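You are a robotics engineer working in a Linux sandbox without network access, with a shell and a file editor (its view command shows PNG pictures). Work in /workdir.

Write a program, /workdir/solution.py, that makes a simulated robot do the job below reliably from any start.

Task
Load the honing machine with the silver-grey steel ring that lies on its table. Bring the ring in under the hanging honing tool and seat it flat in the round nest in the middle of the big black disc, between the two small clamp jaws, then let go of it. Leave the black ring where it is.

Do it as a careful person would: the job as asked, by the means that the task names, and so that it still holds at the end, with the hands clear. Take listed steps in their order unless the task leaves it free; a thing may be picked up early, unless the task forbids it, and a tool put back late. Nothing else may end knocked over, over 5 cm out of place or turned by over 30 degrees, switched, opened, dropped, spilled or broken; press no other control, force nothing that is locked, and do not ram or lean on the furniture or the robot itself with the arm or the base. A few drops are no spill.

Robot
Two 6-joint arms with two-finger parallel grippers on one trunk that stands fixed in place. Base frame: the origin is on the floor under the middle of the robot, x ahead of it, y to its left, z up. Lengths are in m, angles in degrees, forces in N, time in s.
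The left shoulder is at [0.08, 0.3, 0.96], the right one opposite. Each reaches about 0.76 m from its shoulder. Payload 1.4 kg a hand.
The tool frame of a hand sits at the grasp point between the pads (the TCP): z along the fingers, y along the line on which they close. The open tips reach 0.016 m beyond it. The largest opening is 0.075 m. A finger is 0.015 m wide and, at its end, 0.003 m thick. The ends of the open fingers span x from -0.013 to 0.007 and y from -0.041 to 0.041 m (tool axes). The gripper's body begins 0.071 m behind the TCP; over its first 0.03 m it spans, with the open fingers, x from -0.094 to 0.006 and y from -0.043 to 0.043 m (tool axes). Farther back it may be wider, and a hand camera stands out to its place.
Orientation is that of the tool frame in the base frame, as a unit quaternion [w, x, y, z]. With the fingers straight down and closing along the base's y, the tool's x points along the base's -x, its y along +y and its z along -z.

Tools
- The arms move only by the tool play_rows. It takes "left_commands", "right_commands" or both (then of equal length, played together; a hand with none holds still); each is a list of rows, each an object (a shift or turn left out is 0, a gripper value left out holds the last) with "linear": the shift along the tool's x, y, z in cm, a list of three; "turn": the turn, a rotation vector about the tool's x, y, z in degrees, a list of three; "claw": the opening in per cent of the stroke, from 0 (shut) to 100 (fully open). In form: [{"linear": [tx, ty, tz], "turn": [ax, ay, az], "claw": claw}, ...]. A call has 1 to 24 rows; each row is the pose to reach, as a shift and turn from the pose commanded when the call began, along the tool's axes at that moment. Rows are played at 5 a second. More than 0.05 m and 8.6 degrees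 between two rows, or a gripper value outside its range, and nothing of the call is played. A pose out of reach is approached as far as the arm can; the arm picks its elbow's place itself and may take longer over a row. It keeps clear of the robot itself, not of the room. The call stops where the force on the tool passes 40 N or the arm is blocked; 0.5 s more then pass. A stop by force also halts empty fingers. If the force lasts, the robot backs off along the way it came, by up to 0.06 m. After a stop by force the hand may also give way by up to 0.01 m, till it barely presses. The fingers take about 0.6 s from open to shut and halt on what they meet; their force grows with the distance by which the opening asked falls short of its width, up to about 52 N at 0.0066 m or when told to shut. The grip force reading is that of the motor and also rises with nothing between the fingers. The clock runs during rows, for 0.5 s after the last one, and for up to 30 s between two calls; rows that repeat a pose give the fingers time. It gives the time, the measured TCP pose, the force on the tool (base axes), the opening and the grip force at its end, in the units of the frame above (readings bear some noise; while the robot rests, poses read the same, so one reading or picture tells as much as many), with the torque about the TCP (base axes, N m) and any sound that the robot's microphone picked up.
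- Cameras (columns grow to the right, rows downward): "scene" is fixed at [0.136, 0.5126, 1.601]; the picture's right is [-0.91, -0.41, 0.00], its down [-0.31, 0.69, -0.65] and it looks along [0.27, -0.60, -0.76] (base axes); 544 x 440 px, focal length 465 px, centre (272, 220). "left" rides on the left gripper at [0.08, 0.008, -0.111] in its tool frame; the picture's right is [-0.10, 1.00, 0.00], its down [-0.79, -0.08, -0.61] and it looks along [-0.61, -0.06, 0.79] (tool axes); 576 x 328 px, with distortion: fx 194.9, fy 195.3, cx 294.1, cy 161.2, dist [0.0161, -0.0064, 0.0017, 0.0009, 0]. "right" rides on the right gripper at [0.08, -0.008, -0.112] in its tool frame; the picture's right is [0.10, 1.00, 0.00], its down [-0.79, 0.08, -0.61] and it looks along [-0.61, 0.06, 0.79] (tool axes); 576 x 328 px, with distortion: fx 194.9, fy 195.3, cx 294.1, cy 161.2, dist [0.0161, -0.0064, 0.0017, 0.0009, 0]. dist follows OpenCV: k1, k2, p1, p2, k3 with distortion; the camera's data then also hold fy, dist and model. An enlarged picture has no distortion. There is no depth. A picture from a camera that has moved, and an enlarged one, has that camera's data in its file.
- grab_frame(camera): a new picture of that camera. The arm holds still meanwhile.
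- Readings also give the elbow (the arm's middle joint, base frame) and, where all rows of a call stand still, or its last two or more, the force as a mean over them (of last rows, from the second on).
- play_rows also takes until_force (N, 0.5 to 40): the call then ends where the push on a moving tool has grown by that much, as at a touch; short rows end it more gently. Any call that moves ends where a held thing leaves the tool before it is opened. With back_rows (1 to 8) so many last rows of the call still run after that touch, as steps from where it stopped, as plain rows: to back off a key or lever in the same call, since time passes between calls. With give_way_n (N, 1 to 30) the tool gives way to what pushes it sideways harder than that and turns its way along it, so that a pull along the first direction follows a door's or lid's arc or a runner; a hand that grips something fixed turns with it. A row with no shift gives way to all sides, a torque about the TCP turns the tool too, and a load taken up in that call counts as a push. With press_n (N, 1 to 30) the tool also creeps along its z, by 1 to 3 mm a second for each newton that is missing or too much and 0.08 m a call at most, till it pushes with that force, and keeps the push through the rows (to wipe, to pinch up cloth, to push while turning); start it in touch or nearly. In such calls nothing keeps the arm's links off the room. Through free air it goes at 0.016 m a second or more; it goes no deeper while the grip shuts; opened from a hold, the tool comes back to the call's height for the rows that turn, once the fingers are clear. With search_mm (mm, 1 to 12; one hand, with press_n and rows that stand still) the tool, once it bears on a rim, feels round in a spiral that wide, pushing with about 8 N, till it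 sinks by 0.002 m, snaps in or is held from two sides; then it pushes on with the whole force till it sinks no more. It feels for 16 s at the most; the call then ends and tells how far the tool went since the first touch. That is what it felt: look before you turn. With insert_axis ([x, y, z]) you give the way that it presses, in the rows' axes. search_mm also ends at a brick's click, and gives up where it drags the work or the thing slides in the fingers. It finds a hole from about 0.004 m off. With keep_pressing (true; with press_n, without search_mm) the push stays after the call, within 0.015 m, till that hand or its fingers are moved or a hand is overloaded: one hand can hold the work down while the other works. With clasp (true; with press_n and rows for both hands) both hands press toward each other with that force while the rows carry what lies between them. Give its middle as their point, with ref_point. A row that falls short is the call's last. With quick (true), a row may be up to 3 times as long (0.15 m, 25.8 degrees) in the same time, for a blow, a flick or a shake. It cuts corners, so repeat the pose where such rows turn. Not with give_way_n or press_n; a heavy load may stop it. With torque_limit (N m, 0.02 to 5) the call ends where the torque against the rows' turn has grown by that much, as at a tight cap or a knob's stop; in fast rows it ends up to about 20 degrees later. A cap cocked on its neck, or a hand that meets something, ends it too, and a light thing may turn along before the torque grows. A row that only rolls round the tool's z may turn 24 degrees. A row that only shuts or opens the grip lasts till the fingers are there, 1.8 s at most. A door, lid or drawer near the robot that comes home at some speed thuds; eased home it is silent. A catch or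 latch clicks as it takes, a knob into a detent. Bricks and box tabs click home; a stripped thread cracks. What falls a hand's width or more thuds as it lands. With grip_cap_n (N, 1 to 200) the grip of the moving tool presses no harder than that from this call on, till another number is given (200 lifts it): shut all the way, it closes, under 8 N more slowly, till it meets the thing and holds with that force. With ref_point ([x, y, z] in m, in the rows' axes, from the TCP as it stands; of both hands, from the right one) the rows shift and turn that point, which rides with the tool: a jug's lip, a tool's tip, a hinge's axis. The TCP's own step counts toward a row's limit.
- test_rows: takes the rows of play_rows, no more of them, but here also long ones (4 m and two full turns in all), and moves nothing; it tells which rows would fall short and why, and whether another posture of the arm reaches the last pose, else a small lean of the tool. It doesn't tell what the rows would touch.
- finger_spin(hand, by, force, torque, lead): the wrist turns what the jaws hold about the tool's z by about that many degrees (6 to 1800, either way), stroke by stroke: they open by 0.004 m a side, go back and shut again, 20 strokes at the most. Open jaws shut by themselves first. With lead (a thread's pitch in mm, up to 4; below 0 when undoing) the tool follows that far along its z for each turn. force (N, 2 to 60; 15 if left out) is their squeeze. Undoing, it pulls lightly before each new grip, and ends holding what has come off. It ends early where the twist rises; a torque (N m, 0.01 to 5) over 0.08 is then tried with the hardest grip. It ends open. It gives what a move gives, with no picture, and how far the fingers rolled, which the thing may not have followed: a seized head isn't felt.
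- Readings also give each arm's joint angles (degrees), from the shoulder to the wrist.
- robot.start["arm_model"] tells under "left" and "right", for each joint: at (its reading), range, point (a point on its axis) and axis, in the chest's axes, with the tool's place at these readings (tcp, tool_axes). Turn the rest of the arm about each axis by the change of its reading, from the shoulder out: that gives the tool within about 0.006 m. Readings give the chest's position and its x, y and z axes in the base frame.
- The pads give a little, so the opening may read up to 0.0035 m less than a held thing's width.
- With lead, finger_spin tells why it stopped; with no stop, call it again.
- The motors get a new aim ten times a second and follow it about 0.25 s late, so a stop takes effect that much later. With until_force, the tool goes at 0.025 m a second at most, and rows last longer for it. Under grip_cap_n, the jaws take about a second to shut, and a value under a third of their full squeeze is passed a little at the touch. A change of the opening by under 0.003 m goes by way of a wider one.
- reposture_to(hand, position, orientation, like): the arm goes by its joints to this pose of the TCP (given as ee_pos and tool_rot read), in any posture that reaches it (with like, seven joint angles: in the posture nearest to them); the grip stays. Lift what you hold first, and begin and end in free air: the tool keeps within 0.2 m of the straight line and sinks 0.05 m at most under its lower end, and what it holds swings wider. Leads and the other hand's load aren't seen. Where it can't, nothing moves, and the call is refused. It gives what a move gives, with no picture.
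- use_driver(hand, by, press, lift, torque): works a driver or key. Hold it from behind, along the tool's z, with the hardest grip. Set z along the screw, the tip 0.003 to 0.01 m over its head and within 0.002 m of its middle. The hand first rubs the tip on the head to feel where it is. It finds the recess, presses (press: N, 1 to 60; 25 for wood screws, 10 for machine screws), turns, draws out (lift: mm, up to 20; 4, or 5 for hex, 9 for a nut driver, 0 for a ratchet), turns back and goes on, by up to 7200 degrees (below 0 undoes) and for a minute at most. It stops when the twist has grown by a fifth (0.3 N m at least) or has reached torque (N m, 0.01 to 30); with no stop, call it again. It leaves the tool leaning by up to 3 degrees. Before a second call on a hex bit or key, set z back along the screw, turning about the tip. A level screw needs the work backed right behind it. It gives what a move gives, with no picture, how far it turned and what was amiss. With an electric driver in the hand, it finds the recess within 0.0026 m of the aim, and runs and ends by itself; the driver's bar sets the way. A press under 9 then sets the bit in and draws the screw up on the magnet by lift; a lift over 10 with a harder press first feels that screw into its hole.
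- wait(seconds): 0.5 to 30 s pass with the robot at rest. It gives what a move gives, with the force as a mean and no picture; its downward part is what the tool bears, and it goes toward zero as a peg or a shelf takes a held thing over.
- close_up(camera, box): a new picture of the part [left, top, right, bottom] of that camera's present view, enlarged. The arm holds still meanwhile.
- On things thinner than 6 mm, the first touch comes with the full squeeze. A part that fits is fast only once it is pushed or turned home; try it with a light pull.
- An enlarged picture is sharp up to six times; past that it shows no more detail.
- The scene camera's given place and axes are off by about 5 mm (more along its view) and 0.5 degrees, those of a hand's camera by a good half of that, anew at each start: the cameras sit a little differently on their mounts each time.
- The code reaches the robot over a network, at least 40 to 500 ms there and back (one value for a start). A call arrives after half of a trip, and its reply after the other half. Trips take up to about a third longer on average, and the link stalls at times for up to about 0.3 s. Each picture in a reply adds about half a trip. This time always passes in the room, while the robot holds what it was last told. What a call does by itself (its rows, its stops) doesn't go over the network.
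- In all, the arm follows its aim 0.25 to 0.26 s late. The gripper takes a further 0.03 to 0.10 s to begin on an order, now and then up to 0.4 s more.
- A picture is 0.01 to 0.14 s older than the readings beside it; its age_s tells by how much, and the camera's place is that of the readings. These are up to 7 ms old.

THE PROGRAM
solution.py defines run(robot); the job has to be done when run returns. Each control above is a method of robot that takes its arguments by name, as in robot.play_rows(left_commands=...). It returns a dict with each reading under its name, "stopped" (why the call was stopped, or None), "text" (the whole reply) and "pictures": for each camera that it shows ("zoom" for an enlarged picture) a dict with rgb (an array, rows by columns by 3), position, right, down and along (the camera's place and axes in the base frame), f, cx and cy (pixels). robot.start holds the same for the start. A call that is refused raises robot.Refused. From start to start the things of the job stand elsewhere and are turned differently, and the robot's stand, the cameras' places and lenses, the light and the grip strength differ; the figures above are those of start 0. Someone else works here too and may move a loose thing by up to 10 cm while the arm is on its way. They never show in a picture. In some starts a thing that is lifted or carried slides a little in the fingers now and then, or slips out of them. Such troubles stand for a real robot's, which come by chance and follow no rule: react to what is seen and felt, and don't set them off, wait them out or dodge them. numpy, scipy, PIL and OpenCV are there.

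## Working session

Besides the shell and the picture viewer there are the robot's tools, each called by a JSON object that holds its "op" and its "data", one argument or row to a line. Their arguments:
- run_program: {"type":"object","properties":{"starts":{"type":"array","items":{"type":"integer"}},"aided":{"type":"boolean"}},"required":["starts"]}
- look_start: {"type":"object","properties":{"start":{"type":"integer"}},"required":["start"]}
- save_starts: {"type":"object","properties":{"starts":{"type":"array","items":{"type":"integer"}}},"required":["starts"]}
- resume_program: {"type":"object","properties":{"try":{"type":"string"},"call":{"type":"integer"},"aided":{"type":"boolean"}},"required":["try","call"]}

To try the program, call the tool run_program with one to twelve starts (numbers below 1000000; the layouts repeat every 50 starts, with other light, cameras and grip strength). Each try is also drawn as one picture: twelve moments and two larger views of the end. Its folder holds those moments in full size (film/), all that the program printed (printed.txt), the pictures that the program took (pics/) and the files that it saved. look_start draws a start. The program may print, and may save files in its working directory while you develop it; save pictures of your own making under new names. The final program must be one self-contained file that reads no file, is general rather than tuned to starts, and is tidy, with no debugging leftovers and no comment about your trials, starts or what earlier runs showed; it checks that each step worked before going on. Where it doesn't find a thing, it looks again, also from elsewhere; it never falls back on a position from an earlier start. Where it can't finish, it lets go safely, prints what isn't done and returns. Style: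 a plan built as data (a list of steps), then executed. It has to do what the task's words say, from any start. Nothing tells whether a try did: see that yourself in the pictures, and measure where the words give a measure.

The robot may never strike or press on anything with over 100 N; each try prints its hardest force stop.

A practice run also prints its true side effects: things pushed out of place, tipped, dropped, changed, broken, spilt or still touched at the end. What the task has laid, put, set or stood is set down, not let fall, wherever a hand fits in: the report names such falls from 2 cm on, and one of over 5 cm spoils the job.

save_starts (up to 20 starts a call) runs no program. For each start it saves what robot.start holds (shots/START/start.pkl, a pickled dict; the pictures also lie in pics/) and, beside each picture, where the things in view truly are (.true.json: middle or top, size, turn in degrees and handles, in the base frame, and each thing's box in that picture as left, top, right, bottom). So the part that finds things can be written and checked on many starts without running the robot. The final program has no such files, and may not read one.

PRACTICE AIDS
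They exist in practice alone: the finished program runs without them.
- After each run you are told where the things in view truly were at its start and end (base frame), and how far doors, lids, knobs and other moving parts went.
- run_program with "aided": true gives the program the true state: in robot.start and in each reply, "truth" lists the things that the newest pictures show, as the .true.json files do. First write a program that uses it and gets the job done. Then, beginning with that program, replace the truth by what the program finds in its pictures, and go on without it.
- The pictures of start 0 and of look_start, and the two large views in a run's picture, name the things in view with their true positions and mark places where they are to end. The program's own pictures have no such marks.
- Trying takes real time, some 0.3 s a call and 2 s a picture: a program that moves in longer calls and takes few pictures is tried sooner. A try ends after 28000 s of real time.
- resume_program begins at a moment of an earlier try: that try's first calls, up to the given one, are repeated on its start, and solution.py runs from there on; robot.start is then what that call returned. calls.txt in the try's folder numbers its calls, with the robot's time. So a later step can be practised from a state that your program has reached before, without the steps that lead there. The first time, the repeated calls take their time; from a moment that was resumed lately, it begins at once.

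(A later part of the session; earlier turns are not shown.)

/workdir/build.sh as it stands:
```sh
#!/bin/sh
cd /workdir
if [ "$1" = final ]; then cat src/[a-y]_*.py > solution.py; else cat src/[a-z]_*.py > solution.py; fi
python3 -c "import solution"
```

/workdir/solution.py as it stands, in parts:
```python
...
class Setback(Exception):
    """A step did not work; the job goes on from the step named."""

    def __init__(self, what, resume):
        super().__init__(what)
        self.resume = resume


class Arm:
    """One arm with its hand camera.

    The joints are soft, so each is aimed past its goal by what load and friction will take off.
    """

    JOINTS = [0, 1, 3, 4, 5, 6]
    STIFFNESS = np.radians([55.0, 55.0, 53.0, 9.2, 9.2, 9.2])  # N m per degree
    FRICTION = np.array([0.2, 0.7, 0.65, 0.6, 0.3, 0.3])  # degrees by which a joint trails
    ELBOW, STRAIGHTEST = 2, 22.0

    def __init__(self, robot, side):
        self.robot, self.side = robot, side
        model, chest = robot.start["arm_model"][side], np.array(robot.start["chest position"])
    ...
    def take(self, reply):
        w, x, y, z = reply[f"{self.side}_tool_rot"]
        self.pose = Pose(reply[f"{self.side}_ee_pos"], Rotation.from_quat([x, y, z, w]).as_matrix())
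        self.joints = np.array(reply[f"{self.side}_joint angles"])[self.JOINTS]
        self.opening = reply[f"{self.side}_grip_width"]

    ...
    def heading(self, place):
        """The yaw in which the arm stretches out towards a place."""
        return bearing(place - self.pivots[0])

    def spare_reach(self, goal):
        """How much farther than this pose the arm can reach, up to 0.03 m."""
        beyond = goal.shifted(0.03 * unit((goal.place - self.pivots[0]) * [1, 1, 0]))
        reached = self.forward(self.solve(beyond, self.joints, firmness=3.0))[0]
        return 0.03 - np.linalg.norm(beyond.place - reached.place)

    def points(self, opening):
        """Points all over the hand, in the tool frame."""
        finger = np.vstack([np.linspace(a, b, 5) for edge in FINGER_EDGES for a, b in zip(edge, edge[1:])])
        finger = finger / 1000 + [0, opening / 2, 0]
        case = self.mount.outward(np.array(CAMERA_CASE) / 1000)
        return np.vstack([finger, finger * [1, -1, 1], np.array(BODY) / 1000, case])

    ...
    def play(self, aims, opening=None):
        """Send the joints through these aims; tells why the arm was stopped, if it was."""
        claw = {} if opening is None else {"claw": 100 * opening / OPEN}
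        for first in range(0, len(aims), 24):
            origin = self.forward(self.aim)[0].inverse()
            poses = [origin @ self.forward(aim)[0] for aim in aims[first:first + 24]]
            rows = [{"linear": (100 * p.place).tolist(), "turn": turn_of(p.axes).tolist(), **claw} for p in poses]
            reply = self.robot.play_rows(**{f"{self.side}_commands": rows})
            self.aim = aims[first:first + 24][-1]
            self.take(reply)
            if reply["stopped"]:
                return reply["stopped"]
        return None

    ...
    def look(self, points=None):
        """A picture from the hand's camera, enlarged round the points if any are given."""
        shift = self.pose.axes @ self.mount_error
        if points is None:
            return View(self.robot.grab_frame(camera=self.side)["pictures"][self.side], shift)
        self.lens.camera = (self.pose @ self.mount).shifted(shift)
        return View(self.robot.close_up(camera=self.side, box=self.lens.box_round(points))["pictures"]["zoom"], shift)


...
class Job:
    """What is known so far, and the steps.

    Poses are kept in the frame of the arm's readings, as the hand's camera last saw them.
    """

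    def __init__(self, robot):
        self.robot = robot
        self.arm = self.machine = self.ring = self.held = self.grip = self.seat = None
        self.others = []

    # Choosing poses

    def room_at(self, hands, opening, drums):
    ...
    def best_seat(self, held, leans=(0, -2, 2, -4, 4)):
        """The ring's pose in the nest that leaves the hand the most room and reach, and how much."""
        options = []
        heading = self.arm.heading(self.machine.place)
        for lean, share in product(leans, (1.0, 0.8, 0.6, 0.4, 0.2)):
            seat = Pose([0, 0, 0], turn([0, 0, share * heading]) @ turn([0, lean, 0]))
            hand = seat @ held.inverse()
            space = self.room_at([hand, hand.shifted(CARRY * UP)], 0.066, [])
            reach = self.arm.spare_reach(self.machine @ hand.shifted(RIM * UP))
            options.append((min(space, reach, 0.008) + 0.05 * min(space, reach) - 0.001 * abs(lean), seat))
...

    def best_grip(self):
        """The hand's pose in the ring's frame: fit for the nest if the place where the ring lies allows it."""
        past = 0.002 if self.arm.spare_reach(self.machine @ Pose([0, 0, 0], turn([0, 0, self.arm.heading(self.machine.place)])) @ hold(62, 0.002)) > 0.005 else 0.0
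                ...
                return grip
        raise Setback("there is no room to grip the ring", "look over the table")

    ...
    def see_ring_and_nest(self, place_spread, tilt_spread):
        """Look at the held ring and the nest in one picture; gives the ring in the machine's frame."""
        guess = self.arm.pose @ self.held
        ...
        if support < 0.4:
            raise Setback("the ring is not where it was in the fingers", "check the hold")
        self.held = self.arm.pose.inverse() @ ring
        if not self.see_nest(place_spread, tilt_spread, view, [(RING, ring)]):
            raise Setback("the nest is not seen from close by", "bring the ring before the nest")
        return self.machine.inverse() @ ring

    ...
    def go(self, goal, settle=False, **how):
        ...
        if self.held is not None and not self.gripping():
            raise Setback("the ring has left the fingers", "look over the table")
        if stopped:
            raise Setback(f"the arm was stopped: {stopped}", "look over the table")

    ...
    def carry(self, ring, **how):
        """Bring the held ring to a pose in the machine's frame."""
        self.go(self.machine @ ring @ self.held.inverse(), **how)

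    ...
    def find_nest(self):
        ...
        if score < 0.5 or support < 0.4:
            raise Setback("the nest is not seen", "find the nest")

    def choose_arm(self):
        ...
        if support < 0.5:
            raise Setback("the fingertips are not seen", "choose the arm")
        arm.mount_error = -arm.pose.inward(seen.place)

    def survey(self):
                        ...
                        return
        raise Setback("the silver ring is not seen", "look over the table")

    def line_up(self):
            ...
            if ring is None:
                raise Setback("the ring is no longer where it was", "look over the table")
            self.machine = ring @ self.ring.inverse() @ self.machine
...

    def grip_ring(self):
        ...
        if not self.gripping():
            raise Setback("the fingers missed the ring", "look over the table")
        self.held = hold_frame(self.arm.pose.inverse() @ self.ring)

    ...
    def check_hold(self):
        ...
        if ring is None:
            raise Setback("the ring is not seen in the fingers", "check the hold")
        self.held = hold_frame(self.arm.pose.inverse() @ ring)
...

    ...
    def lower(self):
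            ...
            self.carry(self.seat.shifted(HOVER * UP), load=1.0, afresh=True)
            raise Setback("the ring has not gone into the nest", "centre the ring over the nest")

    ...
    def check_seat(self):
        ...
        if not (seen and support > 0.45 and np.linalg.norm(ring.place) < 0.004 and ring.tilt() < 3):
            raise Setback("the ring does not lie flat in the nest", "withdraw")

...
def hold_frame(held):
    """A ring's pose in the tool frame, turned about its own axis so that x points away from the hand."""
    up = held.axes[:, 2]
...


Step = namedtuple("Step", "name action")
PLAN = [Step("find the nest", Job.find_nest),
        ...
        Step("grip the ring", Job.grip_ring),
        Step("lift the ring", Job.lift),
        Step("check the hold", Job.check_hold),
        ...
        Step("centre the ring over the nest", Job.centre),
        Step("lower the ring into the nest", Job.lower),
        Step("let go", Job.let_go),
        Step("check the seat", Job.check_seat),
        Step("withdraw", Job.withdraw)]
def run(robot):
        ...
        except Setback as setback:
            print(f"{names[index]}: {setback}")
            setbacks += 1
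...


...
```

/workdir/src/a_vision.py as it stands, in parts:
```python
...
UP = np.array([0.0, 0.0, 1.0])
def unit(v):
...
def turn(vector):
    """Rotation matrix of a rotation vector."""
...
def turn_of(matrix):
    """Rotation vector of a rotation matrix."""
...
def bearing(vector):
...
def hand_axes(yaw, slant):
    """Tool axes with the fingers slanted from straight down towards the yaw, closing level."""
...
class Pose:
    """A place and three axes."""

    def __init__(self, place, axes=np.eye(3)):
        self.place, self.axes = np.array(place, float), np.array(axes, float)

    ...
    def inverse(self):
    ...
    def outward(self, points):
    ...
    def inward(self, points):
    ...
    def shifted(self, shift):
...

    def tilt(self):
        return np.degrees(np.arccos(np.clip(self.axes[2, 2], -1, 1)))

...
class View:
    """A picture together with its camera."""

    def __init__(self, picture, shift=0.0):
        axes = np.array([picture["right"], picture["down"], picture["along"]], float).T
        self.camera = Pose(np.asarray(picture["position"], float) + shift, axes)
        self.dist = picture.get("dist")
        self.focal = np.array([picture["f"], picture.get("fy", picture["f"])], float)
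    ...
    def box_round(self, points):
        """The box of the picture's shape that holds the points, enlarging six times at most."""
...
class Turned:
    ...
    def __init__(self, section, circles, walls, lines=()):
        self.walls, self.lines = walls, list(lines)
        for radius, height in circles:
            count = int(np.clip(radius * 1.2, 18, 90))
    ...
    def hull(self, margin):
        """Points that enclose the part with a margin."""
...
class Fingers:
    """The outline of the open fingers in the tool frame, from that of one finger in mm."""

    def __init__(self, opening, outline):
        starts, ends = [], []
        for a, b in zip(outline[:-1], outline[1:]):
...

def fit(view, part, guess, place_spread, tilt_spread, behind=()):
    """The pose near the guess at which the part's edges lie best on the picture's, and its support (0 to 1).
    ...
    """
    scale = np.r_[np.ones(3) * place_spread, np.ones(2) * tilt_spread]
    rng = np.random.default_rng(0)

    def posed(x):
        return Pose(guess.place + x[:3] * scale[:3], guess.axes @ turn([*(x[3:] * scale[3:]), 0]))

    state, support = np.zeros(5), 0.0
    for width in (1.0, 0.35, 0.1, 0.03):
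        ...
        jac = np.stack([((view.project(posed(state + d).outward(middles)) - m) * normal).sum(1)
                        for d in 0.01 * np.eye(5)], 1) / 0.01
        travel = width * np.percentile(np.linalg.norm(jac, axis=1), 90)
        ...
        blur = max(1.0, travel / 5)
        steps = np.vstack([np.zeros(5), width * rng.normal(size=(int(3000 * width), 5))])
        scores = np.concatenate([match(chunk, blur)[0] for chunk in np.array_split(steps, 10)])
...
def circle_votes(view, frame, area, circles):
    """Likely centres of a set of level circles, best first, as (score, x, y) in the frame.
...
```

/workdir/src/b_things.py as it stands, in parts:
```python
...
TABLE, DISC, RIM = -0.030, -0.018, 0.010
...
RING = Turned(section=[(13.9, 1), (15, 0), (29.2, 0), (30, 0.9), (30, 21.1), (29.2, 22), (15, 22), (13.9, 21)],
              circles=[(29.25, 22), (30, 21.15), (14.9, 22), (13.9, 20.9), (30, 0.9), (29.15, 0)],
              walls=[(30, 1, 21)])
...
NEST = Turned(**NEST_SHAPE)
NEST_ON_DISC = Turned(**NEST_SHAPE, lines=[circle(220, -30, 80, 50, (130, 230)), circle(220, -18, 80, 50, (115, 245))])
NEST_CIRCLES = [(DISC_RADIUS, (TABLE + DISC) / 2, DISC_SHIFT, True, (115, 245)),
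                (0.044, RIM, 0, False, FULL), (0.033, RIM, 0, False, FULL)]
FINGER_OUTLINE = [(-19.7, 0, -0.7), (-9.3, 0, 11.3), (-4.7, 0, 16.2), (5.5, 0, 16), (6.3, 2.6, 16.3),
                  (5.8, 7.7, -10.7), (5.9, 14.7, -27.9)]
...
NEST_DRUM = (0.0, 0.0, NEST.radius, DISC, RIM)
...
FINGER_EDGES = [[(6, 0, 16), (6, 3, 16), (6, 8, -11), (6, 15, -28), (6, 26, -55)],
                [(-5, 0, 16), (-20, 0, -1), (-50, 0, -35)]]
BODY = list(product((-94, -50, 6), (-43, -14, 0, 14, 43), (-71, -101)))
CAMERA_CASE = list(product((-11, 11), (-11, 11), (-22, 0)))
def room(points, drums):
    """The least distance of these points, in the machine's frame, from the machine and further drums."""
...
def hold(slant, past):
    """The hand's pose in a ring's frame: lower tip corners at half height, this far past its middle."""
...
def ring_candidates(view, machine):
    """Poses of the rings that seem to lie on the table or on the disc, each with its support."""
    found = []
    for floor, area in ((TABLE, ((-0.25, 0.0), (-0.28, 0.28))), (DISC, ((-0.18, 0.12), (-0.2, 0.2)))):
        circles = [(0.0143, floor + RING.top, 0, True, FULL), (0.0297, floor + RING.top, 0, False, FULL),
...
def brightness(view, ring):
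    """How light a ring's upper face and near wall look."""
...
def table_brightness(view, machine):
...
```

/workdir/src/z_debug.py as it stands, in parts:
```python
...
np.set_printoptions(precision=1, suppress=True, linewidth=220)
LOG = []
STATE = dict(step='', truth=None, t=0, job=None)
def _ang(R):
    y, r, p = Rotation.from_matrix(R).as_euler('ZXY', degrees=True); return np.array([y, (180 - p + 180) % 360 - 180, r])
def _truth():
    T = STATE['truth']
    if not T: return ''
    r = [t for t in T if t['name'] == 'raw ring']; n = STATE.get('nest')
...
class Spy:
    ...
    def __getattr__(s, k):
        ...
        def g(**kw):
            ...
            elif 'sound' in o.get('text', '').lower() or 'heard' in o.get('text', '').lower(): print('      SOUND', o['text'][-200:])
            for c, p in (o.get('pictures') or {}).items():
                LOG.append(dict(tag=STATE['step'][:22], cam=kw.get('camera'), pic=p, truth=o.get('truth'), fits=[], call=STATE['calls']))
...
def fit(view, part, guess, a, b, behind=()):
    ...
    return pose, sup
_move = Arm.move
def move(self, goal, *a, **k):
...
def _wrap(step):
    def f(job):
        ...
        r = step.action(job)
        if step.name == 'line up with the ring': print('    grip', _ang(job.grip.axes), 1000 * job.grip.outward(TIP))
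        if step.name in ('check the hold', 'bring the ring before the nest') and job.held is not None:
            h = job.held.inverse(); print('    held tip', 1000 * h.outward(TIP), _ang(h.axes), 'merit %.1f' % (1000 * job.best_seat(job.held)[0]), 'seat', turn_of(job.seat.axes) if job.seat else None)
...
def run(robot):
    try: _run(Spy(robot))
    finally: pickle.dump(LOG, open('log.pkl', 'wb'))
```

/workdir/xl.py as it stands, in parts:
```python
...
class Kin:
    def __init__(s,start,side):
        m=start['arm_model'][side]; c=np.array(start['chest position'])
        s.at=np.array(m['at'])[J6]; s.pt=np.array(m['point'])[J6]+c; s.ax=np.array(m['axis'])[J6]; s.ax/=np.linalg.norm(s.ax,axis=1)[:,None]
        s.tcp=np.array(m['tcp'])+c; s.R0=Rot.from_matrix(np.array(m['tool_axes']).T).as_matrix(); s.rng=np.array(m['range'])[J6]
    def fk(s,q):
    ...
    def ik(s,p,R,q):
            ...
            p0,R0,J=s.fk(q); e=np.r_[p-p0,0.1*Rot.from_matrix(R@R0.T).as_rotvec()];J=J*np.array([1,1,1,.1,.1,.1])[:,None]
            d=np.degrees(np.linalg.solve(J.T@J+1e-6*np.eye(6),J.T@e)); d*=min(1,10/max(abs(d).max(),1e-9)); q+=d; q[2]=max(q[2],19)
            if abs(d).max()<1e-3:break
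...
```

View /workdir/runs/009_start5/film.png

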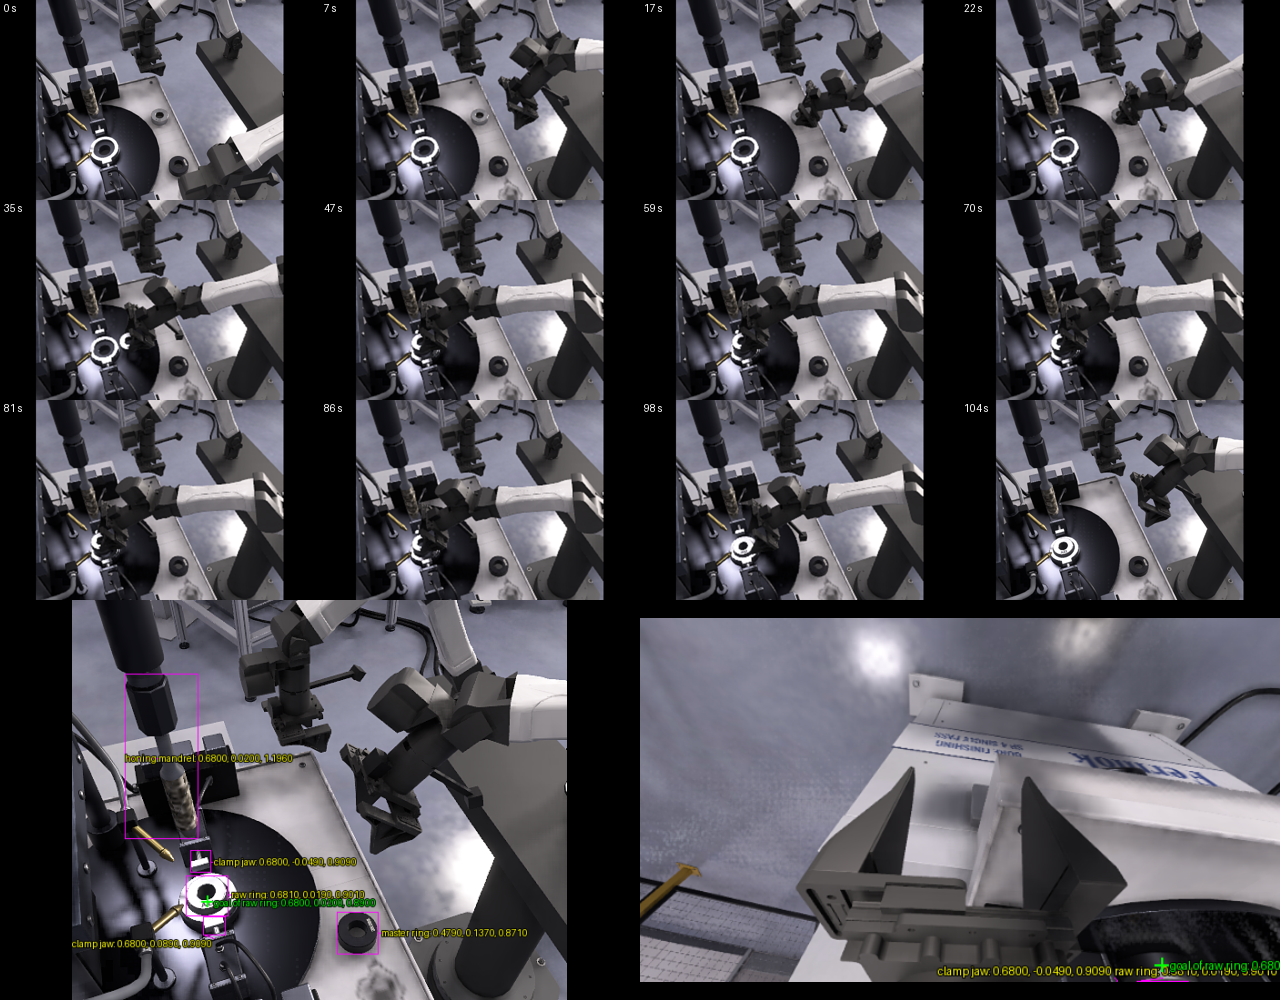

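```bash
cd /workdir; python3 - <<'E'
import re
p='src/a_vision.py';s=open(p).read()
s=s.replace('''    def __init__(self, picture, shift=0.0):
        axes = np.array([picture["right"], picture["down"], picture["along"]], float).T
        self.camera = Pose(np.asarray(picture["position"], float) + shift, axes)
''','''    def __init__(self, picture):
        self.camera = Pose(picture["position"], np.array([picture["right"], picture["down"], picture["along"]]).T)
''')
s=s.replace('''    def __init__(self, place, axes=np.eye(3)):''','''    def __init__(self, place=(0, 0, 0), axes=np.eye(3)):''')
s=s.replace('''    def tilt(self):''','''    def towards(self, other, share):
        swing = turn_of(other.axes @ self.axes.T)
        return Pose(self.place + share * (other.place - self.place), turn(share * swing) @ self.axes)

    def tilt(self):''')
s=s.replace('''        self.walls, self.lines = walls, list(lines)
''','''        self.walls, self.lines, self.round = walls, list(lines), not lines
''')
s=s.replace('''    """The outline of the open fingers in the tool frame, from that of one finger in mm."""
''','''    """The outline of the open fingers in the tool frame, from that of one finger in mm."""

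    round = False
''')
s=s.replace('''def fit(view, part, guess, place_spread, tilt_spread, behind=()):''','''def fit(view, part, guess, place_spread, turn_spread, behind=()):''')
s=s.replace('''    scale = np.r_[np.ones(3) * place_spread, np.ones(2) * tilt_spread]
''','''    scale = np.array([place_spread] * 3 + [turn_spread] * 2 + [0 if part.round else turn_spread])
''')
s=s.replace('''guess.axes @ turn([*(x[3:] * scale[3:]), 0]))''','''guess.axes @ turn(x[3:] * scale[3:]))''')
s=s.replace('np.zeros(5)','np.zeros(6)').replace('np.eye(5)','np.eye(6)').replace('width), 5))','width), 6))')
open(p,'w').write(s)
p='src/b_things.py';s=open(p).read()
s=s.replace("(-43, -14, 0, 14, 43), (-71, -101)","(-43, -14, -7, 0, 7, 14, 43), (-60, -71, -101)")
s=s.replace('((DISC, ((-0.18, 0.12), (-0.2, 0.2)))','X').replace("(DISC, ((-0.18, 0.12), (-0.2, 0.2)))","(DISC, ((-0.18, -0.01), (-0.2, 0.2)))")
open(p,'w').write(s)
E
cat > src/c_arm.py <<'E'
# ----------------------------------------------------------------------------------------- the arm

OPEN, SHUT = 0.075, 0.045
RING_WEIGHT = 3.77


def eased(count):
    return (1 - np.cos(np.linspace(0, np.pi, count + 1)[1:])) / 2


class Arm:
    """One arm with its hand camera.

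    The joints are soft, so each is aimed past its goal by what load and friction will take off.
    The hand's axes are read a few degrees wrong; twist holds what the camera has shown of that.
    """

    JOINTS = [0, 1, 3, 4, 5, 6]
    SHOULDER, ELBOW, WRIST = 1, 2, [3, 4]
    STIFFNESS = np.radians([80.0, 80.0, 80.0, 10.0, 10.0, 10.0])  # N m per degree
    FRICTION = np.array([0.15, 0.6, 0.55, 0.55, 0.3, 0.3])  # degrees by which a joint trails
    STRAIGHTEST = 22.0

    def __init__(self, robot, side):
        self.robot, self.side = robot, side
        model, chest = robot.start["arm_model"][side], np.array(robot.start["chest position"])
        self.home = np.array(model["at"])[self.JOINTS]
        self.pivots = np.array(model["point"])[self.JOINTS] + chest
        self.hinges = unit(np.array(model["axis"])[self.JOINTS])
        self.home_pose = Pose(model["tcp"] + chest, turn(turn_of(np.array(model["tool_axes"]).T)))
        self.aim, self.trim, self.load = self.home.copy(), np.zeros(6), 0.0
        self.twist, self.mount_error = Pose(), Pose()
        self.take(robot.start)
        self.lens = View(robot.start["pictures"][side])
        self.mount = self.pose.inverse() @ self.lens.camera

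    def take(self, reply):
        w, x, y, z = reply[f"{self.side}_tool_rot"]
        self.read = Pose(reply[f"{self.side}_ee_pos"], Rotation.from_quat([x, y, z, w]).as_matrix())
        self.joints = np.array(reply[f"{self.side}_joint angles"])[self.JOINTS]
        self.opening = reply[f"{self.side}_grip_width"]

    @property
    def pose(self):
        return self.read @ self.twist

    def forward(self, joints, point=(0, 0, 0)):
        """The tool's pose at these joint angles, and how a point of it moves and turns with each joint."""
        link, hinges, pivots = Pose(), [], []
        for pivot, hinge, angle in zip(self.pivots, self.hinges, joints - self.home):
            hinges.append(link.axes @ hinge)
            pivots.append(link.outward(pivot))
            axes = turn(hinge * angle)
            link = link @ Pose(pivot - axes @ pivot, axes)
        pose = link @ self.home_pose @ self.twist
        return pose, np.radians(np.c_[np.cross(hinges, pose.outward(point) - pivots), np.degrees(hinges)].T)

    def solve(self, goal, joints, firmness=0.001):
        """Joint angles for a pose. Beyond reach, a degree of the axes weighs as much as firmness in m."""
        joints, weights = np.array(joints), np.repeat([1.0, firmness], 3)
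        for _ in range(60):
            pose, jac = self.forward(joints)
            miss = weights * np.r_[goal.place - pose.place, turn_of(goal.axes @ pose.axes.T)]
            jac = jac * weights[:, None]
            step = np.linalg.lstsq(jac, miss, rcond=1e-4)[0]
            if joints[self.ELBOW] <= self.STRAIGHTEST and step[self.ELBOW] < 0:
                jac[:, self.ELBOW] = 0
                step = np.linalg.lstsq(jac, miss, rcond=1e-4)[0]
            joints += step / max(1.0, np.abs(step).max() / 15)
            joints[self.ELBOW] = max(joints[self.ELBOW], self.STRAIGHTEST)
            if np.abs(step).max() < 0.01:
                break
        return joints

    def heading(self, place):
        """The yaw in which the arm stretches out towards a place."""
        return bearing(place - self.pivots[0])

    def spare_reach(self, goal):
        """How much farther than this pose the arm can reach, up to 0.03 m."""
        beyond = goal.shifted(0.03 * unit((goal.place - self.pivots[0]) * [1, 1, 0]))
        reached = self.forward(self.solve(beyond, self.joints, firmness=0.05))[0]
        return 0.03 - np.linalg.norm(beyond.place - reached.place)

    def points(self, opening):
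        """Points all over the hand, in the tool frame."""
        finger = np.vstack([np.linspace(a, b, 5) for edge in FINGER_EDGES for a, b in zip(edge, edge[1:])])
        finger = finger / 1000 + [0, opening / 2, 0]
        case = self.mount.outward(np.array(CAMERA_CASE) / 1000)
        return np.vstack([finger, finger * [1, -1, 1], np.array(BODY) / 1000, case])

    def rest_aim(self, joints, load):
        """The aim that holds the joints at these angles under this share of the ring's weight."""
        rise = np.degrees(self.forward(joints, (0, 0, 0.011))[1][2])
        return joints + self.trim + load * RING_WEIGHT * rise / self.STIFFNESS

    def play(self, aims, opening=None):
        """Send the joints through these aims; tells why the arm was stopped, if it was."""
        claw = {} if opening is None else {"claw": 100 * opening / OPEN}
        for first in range(0, len(aims), 24):
            batch = aims[first:first + 24]
            origin, *poses = (self.forward(aim)[0] @ self.twist.inverse() for aim in [self.aim, *batch])
            rows = [{"linear": (100 * origin.inward(pose.place)).tolist(),
                     "turn": turn_of(origin.axes.T @ pose.axes).tolist(), **claw} for pose in poses]
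            reply = self.robot.play_rows(**{f"{self.side}_commands": rows})
            self.aim = batch[-1]
            self.take(reply)
            if reply["stopped"]:
                return reply["stopped"]
        return None

    def follow(self, path, load, touching):
        """Take the joints along a path while the load changes evenly, and learn from what they miss."""
        previous, aims = self.joints, []
        lead = (self.aim - self.rest_aim(previous, self.load)).clip(-self.FRICTION, self.FRICTION)
        for joints, share in zip(path, eased(len(path))):
            lead = (0.7 * lead * (joints == previous) + lead * (joints != previous) + 4 * (joints - previous)).clip(-self.FRICTION, self.FRICTION)
            aims.append(self.rest_aim(joints, self.load + share * (load - self.load)) + lead)
            previous = joints
        self.load = load
        stopped = self.play(aims + aims[-1:] * 2)
        if not stopped and not touching:
            self.trim = (self.trim + 0.4 * (previous - self.joints)).clip(-self.FRICTION, self.FRICTION)
        return stopped

    def move(self, goal, pace=0.025, load=None, touching=False):
        """Go straight to a pose, at up to pace per row, ending with this share of the ring's weight."""
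        start, load = self.pose, self.load if load is None else load
        length = max(np.linalg.norm(goal.place - start.place) / pace,
                     np.linalg.norm(turn_of(goal.axes @ start.axes.T)) / 6, 3 * abs(load - self.load))
        path = [self.joints]
        for share in eased(max(2, int(np.ceil(1.6 * length)))):
            path.append(self.solve(start.towards(goal, share), path[-1]))
        return self.follow(path[1:], load, touching)

    def nudge(self, change, load=None, touching=False):
        """Turn some joints a little while the others rest, so that their friction cannot jolt the hand."""
        load = self.load if load is None else load
        count = 4 + int(2 * np.abs(change).max())
        return self.follow([self.joints + share * change for share in eased(count)], load, touching)

    def set_fingers(self, opening):
        return self.play([self.aim] * 4, opening)

    def look(self, points=None):
        """A picture from the hand's camera, enlarged round the points if any are given."""
        if points is None:
            view = View(self.robot.grab_frame(camera=self.side)["pictures"][self.side])
        else:
            self.lens.camera = self.pose @ self.mount_error @ self.mount
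            view = View(self.robot.close_up(camera=self.side, box=self.lens.box_round(points))["pictures"]["zoom"])
        view.camera = self.pose @ self.mount_error @ self.read.inverse() @ view.camera
        return view

    def square_up(self, seen):
        """Twist the hand's axes so that a thing just seen stands square; gives the move of all that was seen."""
        before = self.pose
        self.twist = Pose(axes=self.read.axes.T @ seen.axes.T @ before.axes)
        return self.pose @ before.inverse()


E
cat > src/d_job.py <<'E'
# ----------------------------------------------------------------------------------------- the job

HOVER = 0.019  # height of the ring over the nest's floor while it is centred
LOOKOUTS = [(-0.28, 0.0, 0.10, 38), (-0.26, -0.12, 0.14, 30), (-0.26, 0.12, 0.14, 30)]  # x, y, z, slant


class Setback(Exception):
    """A step did not work; the job goes on from the step named."""

    def __init__(self, what, resume):
        super().__init__(what)
        self.resume = resume


class Job:
    """What is known so far, and the steps.

    machine and ring are poses as the hand's camera last saw them, held is the ring's pose in the hand,
    and seat is where the ring is to end, in the machine's frame.
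    """

    def __init__(self, robot):
        self.robot = robot
        self.arm = self.machine = self.ring = self.held = self.grip = self.seat = None
        self.others = []

    # Choosing poses

    def room_at(self, hands, opening, drums):
        points = self.arm.points(opening)
        return room(np.vstack([hand.outward(points) for hand in hands]), self.others + drums)

    def best_seat(self, held, leans=(0, -2, 2, -4, 4)):
        """The ring's pose in the nest that leaves the hand the most room and reach, and how much."""
        options = []
        heading = self.arm.heading(self.machine.place)
        for lean, share in product(leans, (1.0, 0.8, 0.6, 0.4, 0.2)):
            seat = Pose([0, 0, 0], turn([0, 0, share * heading]) @ turn([0, lean, 0]))
            hand = seat @ held.inverse()
            space = self.room_at([hand, hand.shifted((HOVER + 0.005) * UP)], 0.066, [])
            reach = self.arm.spare_reach(self.machine @ hand)
            options.append((min(space, reach, 0.008) + 0.05 * min(space, reach) - 0.0015 * abs(lean), seat))
        return max(options, key=lambda option: option[0])

    def best_grip(self):
        """The hand's pose in the ring's frame: fit for the nest if the place where the ring lies allows it."""
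        past = 0.002 if self.arm.spare_reach(self.machine @ Pose([0, 0, 0], turn([0, 0, self.arm.heading(self.machine.place)])) @ hold(62, 0.002)) > 0.005 else 0.0
        ring, heading = self.machine.inverse() @ self.ring, self.arm.heading(self.ring.place)
        options = []
        for slant in (*range(35, 58, 3), *range(58, 67)):
            merit = self.best_seat(hold(slant, past).inverse(), leans=(0,))[0]
            for swing in range(-60, 61, 10):
                grip = Pose([0, 0, 0], turn([0, 0, heading + swing])) @ hold(slant, past)
                hand = ring @ grip
                space = self.room_at([hand, hand.shifted(0.03 * UP)], OPEN, [NEST_DRUM] if np.hypot(*ring.place[:2]) > 0.02 else [])
                options.append((min(space, 0.006) * 4 + min(space, 0.01) + max(merit, -0.01) - 5e-5 * abs(swing + 0.3 * heading), space, grip))
        for _, space, grip in sorted(options, key=lambda option: -option[0]):
            if space > 0 and self.arm.spare_reach(self.ring @ grip) > 0.003:
                return grip
        raise Setback("there is no room to grip the ring", "look over the table")

    # Looking

    def adopt(self, machine, view):
        """Take over the machine's pose as seen in this view, with the hand's axes set by it."""
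        correction = self.arm.square_up(machine)
        self.machine, view.camera = Pose(correction.outward(machine.place)), correction @ view.camera

    def see_ring(self, guess, place_spread, tilt_spread, behind=()):
        view = self.arm.look(guess.outward(RING.hull(2 * place_spread + 0.005)))
        ring, support = fit(view, RING, guess, place_spread, tilt_spread, behind)
        return ring if support > 0.45 else None

    def see_ring_and_nest(self, place_spread, tilt_spread):
        """Look at the held ring and the nest in one picture; gives the ring in the machine's frame."""
        guess = self.arm.pose @ self.held
        view = self.arm.look(np.vstack([guess.outward(RING.hull(0.006)), self.machine.outward(NEST.hull(0.004 + place_spread))]))
        ring, support = fit(view, RING, guess, 0.002, 2, [(NEST, self.machine)])
        if support < 0.4:
            raise Setback("the ring is not where it was in the fingers", "check the hold")
        self.held = hold_frame(self.arm.pose.inverse() @ ring)
        for wider in (1, 1.6, 2.2):
            machine, support = fit(view, NEST, self.machine, wider * place_spread, tilt_spread, [(RING, ring)])
            if support > 0.52:
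                self.adopt(machine, view)
                return self.machine.inverse() @ self.arm.pose @ self.held
        raise Setback("the nest is not seen from close by", "bring the ring before the nest")

    # Moving

    def check(self, stopped):
        if self.held is not None and not self.gripping():
            raise Setback("the ring has left the fingers", "look over the table")
        if stopped:
            raise Setback(f"the arm was stopped: {stopped}", "look over the table")

    def go(self, goal, within=None, **how):
        """Move the hand to a pose, and correct a few times if it is to come within a distance of it."""
        self.check(self.arm.move(goal, **how))
        for _ in range(4 if within else 0):
            if np.linalg.norm(goal.place - self.arm.pose.place) > within:
                self.check(self.arm.move(goal))

    def gripping(self):
        return abs(self.arm.opening - 2 * RING.radius) < 0.004

    def carry(self, ring, **how):
        """Bring the held ring to a pose in the machine's frame."""
        self.go(self.machine @ ring @ self.held.inverse(), **how)

    def ring_motion(self):
        """How the held ring moves with each joint, in m per degree."""
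        return self.arm.forward(self.arm.joints, self.held.place)[1][:3]

    def shoulder_turn(self, rise):
        return np.eye(6)[Arm.SHOULDER] * rise / self.ring_motion()[2, Arm.SHOULDER]

    def hover(self):
        """The hand's pose from which the shoulder alone lowers the ring into its seat."""
        joints = self.arm.solve(self.machine @ self.seat @ self.held.inverse(), self.arm.joints)
        joints[Arm.SHOULDER] += HOVER / self.arm.forward(joints, self.held.place)[1][2, Arm.SHOULDER]
        return self.arm.forward(joints)[0]

    # Steps

    def find_nest(self):
        view = View(self.robot.grab_frame(camera="scene")["pictures"]["scene"])
        score, x, y = circle_votes(view, Pose([0, 0, 0.89]), ((0.45, 0.95), (-0.35, 0.35)), NEST_CIRCLES)[0]
        nest, support = fit(view, NEST, Pose([x, y, 0.89]), 0.004, 0.3)
        if score < 0.5 or support < 0.4:
            raise Setback("the nest is not seen", "find the nest")
        self.machine = Pose(nest.place)

    def choose_arm(self):
        self.arm = arm = Arm(self.robot, "left" if self.machine.place[1] > 0 else "right")
        fingers = Fingers(arm.opening, FINGER_OUTLINE)
        view = arm.look(arm.pose.outward(fingers.starts * [1.3, 1.2, 1.3]))
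        seen, support = fit(view, fingers, arm.pose, 0.003, 0.0)
        if support < 0.5:
            raise Setback("the fingertips are not seen", "choose the arm")
        arm.mount_error = Pose(-arm.pose.inward(seen.place))

    def survey(self):
        arm = self.arm
        self.held = None
        if arm.opening < OPEN - 0.004:
            arm.set_fingers(OPEN)
        x, _, z = self.machine.inward(arm.pose.place)
        if z < 0.07:
            self.go(arm.pose.shifted([-0.08 if x > -0.1 else 0, 0, 0.09 - z]), load=0, touching=True)
        for x, y, z, slant in LOOKOUTS:
            place = self.machine.place + [x, y + (0.03 if arm.side == "left" else -0.04), z]
            self.go(Pose(place, hand_axes(bearing(self.machine.place - place), slant)), pace=0.035, load=0)
            view = arm.look()
            machine, support = max((fit(view, NEST_ON_DISC, self.machine.shifted(dz * UP), 0.016, 3)
                                    for dz in (0.005, -0.01, -0.025)), key=lambda f: f[1])
            if support < 0.52:
                continue
            self.adopt(machine, view)
            machine = self.machine
            white = table_brightness(view, machine)
            rings = [(ring, brightness(view, ring) / white) for ring, _ in ring_candidates(view, machine)]
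            self.others = [(*machine.inward(ring.place)[:2], RING.radius, TABLE, machine.inward(ring.place)[2] + RING.top)
                           for ring, shade in rings if shade < 0.25]
            for ring, shade in rings:
                if shade >= 0.25:
                    self.ring = self.see_ring(ring, 0.004, 3)
                    if self.ring is not None:
                        if self.ring.tilt() < 5:
                            self.ring = Pose(self.ring.place)
                        return
        raise Setback("the silver ring is not seen", "look over the table")

    def line_up(self):
        self.grip = self.best_grip()
        back = self.ring.axes @ unit(self.grip.axes[:, 2] * [1, 1, 0])
        for height, distance, spread in ((0.06, 0.02, 0.006), (0.035, 0.005, 0.003)):
            self.go((self.ring @ self.grip).shifted(height * self.ring.axes[:, 2] - distance * back))
            ring = self.see_ring(self.ring, spread, 2)
            if ring is None:
                raise Setback("the ring is no longer where it was", "look over the table")
            self.machine = self.machine.shifted(ring.place - self.ring.place)
            self.ring = ring

    def grip_ring(self):
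        self.go(self.ring @ self.grip, within=0.002, pace=0.012)
        self.arm.set_fingers(SHUT)
        if not self.gripping():
            raise Setback("the fingers missed the ring", "look over the table")
        self.held = hold_frame(self.arm.pose.inverse() @ self.ring)

    def lift(self):
        self.check(self.arm.nudge(np.zeros(6), load=0.9, touching=True))
        ring = self.machine.inverse() @ self.arm.pose @ self.held
        self.carry(ring.shifted((0.010 - ring.place[2]) * UP), load=1.0, pace=0.015, within=0.006)

    def check_hold(self):
        ring = self.see_ring(self.arm.pose @ self.held, 0.004, 4)
        if ring is None:
            raise Setback("the ring is not seen in the fingers", "check the hold")
        self.held = hold_frame(self.arm.pose.inverse() @ ring)
        merit, self.seat = self.best_seat(self.held)

    def bring_before(self):
        self.carry(Pose([-0.095, 0, 0.022], turn(0.3 * turn_of(self.seat.axes))), pace=0.02)
        self.see_ring_and_nest(0.007, 2)
        merit, self.seat = self.best_seat(self.held)

    def bring_under(self):
        ring = self.machine.inverse() @ self.arm.pose @ self.held
        if abs(ring.place[2] - HOVER) > 0.005:
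            self.carry(Pose([-0.085, 0, HOVER + 0.002], ring.axes), within=0.005)
        self.go(self.hover(), pace=0.012)

    def centre(self):
        for spread in (0.003, *[0.0015] * 9):
            ring = self.see_ring_and_nest(spread, 1)
            motion = self.ring_motion()
            if ring.place[2] < RIM - 0.003:
                return
            landing = motion[:2] - np.outer(motion[:2, Arm.SHOULDER], motion[2]) / motion[2, Arm.SHOULDER]
            miss = (ring.place + motion @ self.shoulder_turn(RIM - ring.place[2]))[:2]
            if np.linalg.norm(miss) < 0.001:
                return
            change = np.zeros(6)
            change[Arm.WRIST] = np.linalg.solve(landing[:, Arm.WRIST], -miss)
            change[np.abs(change) < 0.2] = 0
            height = ring.place[2] + motion[2] @ change
            if not RIM + 0.003 < height < HOVER + 0.008:
                change += self.shoulder_turn(HOVER - height)
            after = self.arm.forward(self.arm.joints + change)[0] @ self.held
            if Pose(axes=self.seat.axes.T @ after.axes).tilt() > 4.5:
                self.go(self.hover())
            else:
                self.check(self.arm.nudge(change))

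    def lower(self):
        height = self.machine.inward(self.arm.pose.outward(self.held.place))[2]
        self.check(self.arm.nudge(self.shoulder_turn(-0.002 - height), touching=True))
        ring = self.see_ring_and_nest(0.0015, 1)
        if ring.place[2] > RIM - 0.003:
            raise Setback("the ring has not gone into the nest", "centre the ring over the nest")
        self.check(self.arm.nudge(np.zeros(6), load=0.0, touching=True))
        ring = self.see_ring_and_nest(0.0015, 1)

    def let_go(self):
        self.arm.set_fingers(0.068)
        self.held = None
        self.go(self.arm.pose.shifted(0.03 * UP - 0.04 * self.seat.axes[:, 0]), pace=0.01)

    def check_seat(self):
        self.go(self.machine @ self.seat @ Pose([-0.10, 0, 0.08], hand_axes(0, 50)))
        view = self.arm.look(self.machine.outward(NEST.hull(0.015)))
        nest, seen = fit(view, NEST, self.machine, 0.004, 1.5, [(RING, self.machine)])
        ring, support = fit(view, RING, nest, 0.003, 3, [(NEST, nest)])
        ring = nest.inverse() @ ring
        if not (seen > 0.5 and support > 0.45 and np.linalg.norm(ring.place) < 0.004 and ring.tilt() < 3):
            raise Setback("the ring does not lie flat in the nest", "withdraw")

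    def withdraw(self):
        self.go(self.machine @ self.seat @ Pose([-0.25, 0, 0.12], hand_axes(0, 40)))


def hold_frame(held):
    """A ring's pose in the tool frame, turned about its own axis so that x points away from the hand."""
    up = held.axes[:, 2]
    ahead = unit(np.cross([0, 1, 0], up))
    return Pose(held.place, np.c_[ahead, np.cross(up, ahead), up])


Step = namedtuple("Step", "name action")
PLAN = [Step("find the nest", Job.find_nest),
        Step("choose the arm", Job.choose_arm),
        Step("look over the table", Job.survey),
        Step("line up with the ring", Job.line_up),
        Step("grip the ring", Job.grip_ring),
        Step("lift the ring", Job.lift),
        Step("check the hold", Job.check_hold),
        Step("bring the ring before the nest", Job.bring_before),
        Step("bring the ring under the tool", Job.bring_under),
        Step("centre the ring over the nest", Job.centre),
        Step("lower the ring into the nest", Job.lower),
        Step("let go", Job.let_go),
        Step("check the seat", Job.check_seat),
        Step("withdraw", Job.withdraw)]


def run(robot):
    job, names = Job(robot), [step.name for step in PLAN]
    index, setbacks = 0, 0
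    while index < len(PLAN):
        try:
            PLAN[index].action(job)
            index += 1
        except Setback as setback:
            print(f"{names[index]}: {setback}")
            setbacks += 1
            if setbacks > 4:
                return
            index = names.index(setback.resume)
E
python3 - <<'E'
p='/workdir/src/z_debug.py';s=open(p).read()
a=s.index('_move = Arm.move');b=s.index('_srn = ')
s=s[:a]+'''_follow = Arm.follow
MOVES = []
def follow(self, path, load, touching):
    q0 = self.joints; trim = self.trim
    r = _follow(self, path, load, touching); goal = self.forward(path[-1])[0]
    h = turn([0, 0, -self.heading(self.pose.place)]); job = STATE['job']; m = job.machine.inverse() @ self.pose
    lag = self.aim - self.rest_aim(self.joints, self.load) + self.trim
    MOVES.append(dict(q0=q0, goal=path[-1], q=self.joints, lag=lag, load=load, touching=touching, trim=trim, step=STATE['step']))
    print(f"    #{STATE['calls']} t{STATE['t']} miss {1000*h@(self.pose.place-goal.place)} hand {1000*m.place} {_ang(m.axes)} ask {(path[-1]-q0).clip(-9,9)} got {(self.joints-q0).clip(-9,9)} lag {lag} elb {self.joints[2]} w {1000*self.opening:.1f} L{self.load}", _truth())
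    return r
Arm.follow = follow
'''+s[b:]
s=s.replace("finally: pickle.dump(LOG, open('log.pkl', 'wb'))","finally: pickle.dump(LOG, open('log.pkl', 'wb')); pickle.dump(MOVES, open('moves.pkl', 'wb')); print('\\n'.join(['.' * 100] * 25))")
open(p,'w').write(s)
E
./build.sh; python3 t8.py; python3 t7.py | head -30
```

```text
0 [ 0.63 -0.03  0.89] [ 16.82   0.   118.  ] [ 1.91  0.58 11.5 ] 0.3735339641571045
[(54, np.float64(-2.2), 15), (55, np.float64(0.2), 20), (56, np.float64(1.6), 25), (57, np.float64(1.7), 25), (58, np.float64(1.9), 25), (59, np.float64(2.2), 20), (60, np.float64(3.3), 5), (61, np.float64(5.2), 5), (62, np.float64(7.4), 5), (63, np.float64(5.8), 10), (64, np.float64(2.7), 15), (65, np.float64(-0.3), 25), (66, np.float64(-3.4), 25), (67, np.float64(-6.0), 5)]
3 [ 0.68 -0.03  0.89] [ 13.31   0.   118.  ] [ 1.95  0.46 11.5 ] 0.389235258102417
[(54, np.float64(-2.2), 14), (55, np.float64(0.2), 19), (56, np.float64(1.6), 24), (57, np.float64(1.7), 24), (58, np.float64(1.9), 24), (59, np.float64(2.2), 19), (60, np.float64(3.3), 14), (61, np.float64(5.2), 5), (62, np.float64(7.4), 9), (63, np.float64(5.9), 9), (64, np.float64(2.8), 14), (65, np.float64(-0.3), 24), (66, np.float64(-3.3), 24), (67, np.float64(-5.7), 5)]
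16 [0.73 0.02 0.89] [-26.81   0.   117.  ] [ 0.   0.  11.5] 0.5158026218414307
[(54, np.float64(-30.5), -23), (55, np.float64(-26.4), -23), (56, np.float64(-22.4), -23), (57, np.float64(-18.4), -23), (58, np.float64(-14.5), -23), (59, np.float64(-10.6), -23), (60, np.float64(-6.8), -23), (61, np.float64(-3.0), -23), (62, np.float64(0.6), -23), (63, np.float64(2.0), -18), (64, np.float64(1.9), -18), (65, np.float64(-1.2), -23), (66, np.float64(-4.3), -23), (67, np.float64(-5.3), -23)]
5 [0.68 0.02 0.89] [-31.3   0.  118. ] [ 1.71 -1.04 11.5 ] 0.47812342643737793
[(54, np.float64(-2.2), -15), (55, np.float64(0.2), -5), (56, np.float64(1.6), -24), (57, np.float64(1.7), -24), (58, np.float64(1.9), -24), (59, np.float64(2.2), -19), (60, np.float64(3.3), -15), (61, np.float64(5.2), -10), (62, np.float64(7.4), -10), (63, np.float64(5.2), -10), (64, np.float64(2.1), -15), (65, np.float64(-0.9), -24), (66, np.float64(-4.0), -24), (67, np.float64(-5.6), -24)]
10 [0.68 0.02 0.89] [-30.92   0.   118.  ] [ 1.72 -1.03 11.5 ] 0.45519256591796875
[(54, np.float64(-2.2), -15), (55, np.float64(0.2), -24), (56, np.float64(1.6), -24), (57, np.float64(1.7), -24), (58, np.float64(1.9), -24), (59, np.float64(2.2), -19), (60, np.float64(3.3), -15), (61, np.float64(5.2), -5), (62, np.float64(7.4), -5), (63, np.float64(5.9), -10), (64, np.float64(2.9), -15), (65, np.float64(-0.2), -24), (66, np.float64(-3.2), -24), (67, np.float64(-6.2), -24)]
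0 0.67 [-0.0, 4.0, -18.0] [2.42 0.95] 0.37
0 0.67 [-0.0, 4.0, -18.0] [2.38 0.93] 0.33
0 0.67 [-0.0, 4.0, -18.0] [2.4  0.93] 0.35
0 0.67 [-0.0, 4.0, -18.0] [2.38 0.93] 0.32
0 0.67 [-0.0, 4.0, -18.0] [2.37 0.93] 0.32
3 0.66 [3.0, -3.0, -29.0] [3.51 2.6 ] 0.37
3 0.66 [3.0, -3.0, -29.0] [3.53 2.61] 0.31
3 0.65 [3.0, -3.0, -29.0] [3.52 2.61] 0.3
3 0.66 [3.0, -3.0, -29.0] [3.51 2.59] 0.34
3 0.66 [3.0, -3.0, -29.0] [3.55 2.63] 0.33
5 0.67 [5.0, -5.0, 2.0] [0.82 6.09] 0.3
5 0.68 [5.0, -5.0, 2.0] [0.81 6.08] 0.36
5 0.68 [5.0, -6.0, 2.0] [0.82 6.09] 0.35
5 0.68 [5.0, -6.0, 2.0] [0.81 6.1 ] 0.31
5 0.67 [5.0, -5.0, 2.0] [0.82 6.09] 0.33
10 0.65 [5.0, 14.0, -22.0] [ 3.47 -1.81] 0.32
10 0.65 [5.0, 14.0, -22.0] [ 3.48 -1.8 ] 0.32
10 0.65 [5.0, 14.0, -22.0] [ 3.48 -1.8 ] 0.32
10 0.65 [5.0, 14.0, -22.0] [ 3.47 -1.8 ] 0.27
10 0.65 [5.0, 14.0, -22.0] [ 3.47 -1.79] 0.32
15 0.66 [5.0, 0.0, -4.0] [ 0.95 -0.74] 0.3
15 0.66 [6.0, 1.0, -4.0] [ 0.92 -0.76] 0.3
15 0.66 [5.0, 0.0, -4.0] [ 0.95 -0.74] 0.31
15 0.66 [6.0, 1.0, -4.0] [ 0.88 -0.79] 0.31
15 0.66 [5.0, 0.0, -4.0] [ 0.95 -0.74] 0.33
27 0.67 [5.0, 3.0, -16.0] [ 1.94 -0.53] 0.3
27 0.67 [5.0, 3.0, -16.0] [ 1.95 -0.48] 0.3
27 0.67 [5.0, 3.0, -16.0] [ 1.95 -0.52] 0.31
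27 0.67 [5.0, 3.0, -16.0] [ 1.93 -0.53] 0.31
27 0.67 [5.0, 3.0, -16.0] [ 1.95 -0.51] 0.35
```

```bash
cd /workdir; python3 - <<'E'
p='/workdir/src/z_debug.py';s=open(p).read()
s=s.replace("; print('\\n'.join(['.' * 100] * 25))","; open('debug.txt', 'w').write('\\n'.join(LINES) + '\\n')")
s=s.replace("LOG = []\n","""LOG = []
LINES = []
import builtins
def print(*a):
    t = ' '.join(str(x) for x in a); LINES.append(t)
    if not t.startswith((' ', '==')): builtins.print(t)
""")
open(p,'w').write(s)
E
./build.sh
```

```text
(no output)
```

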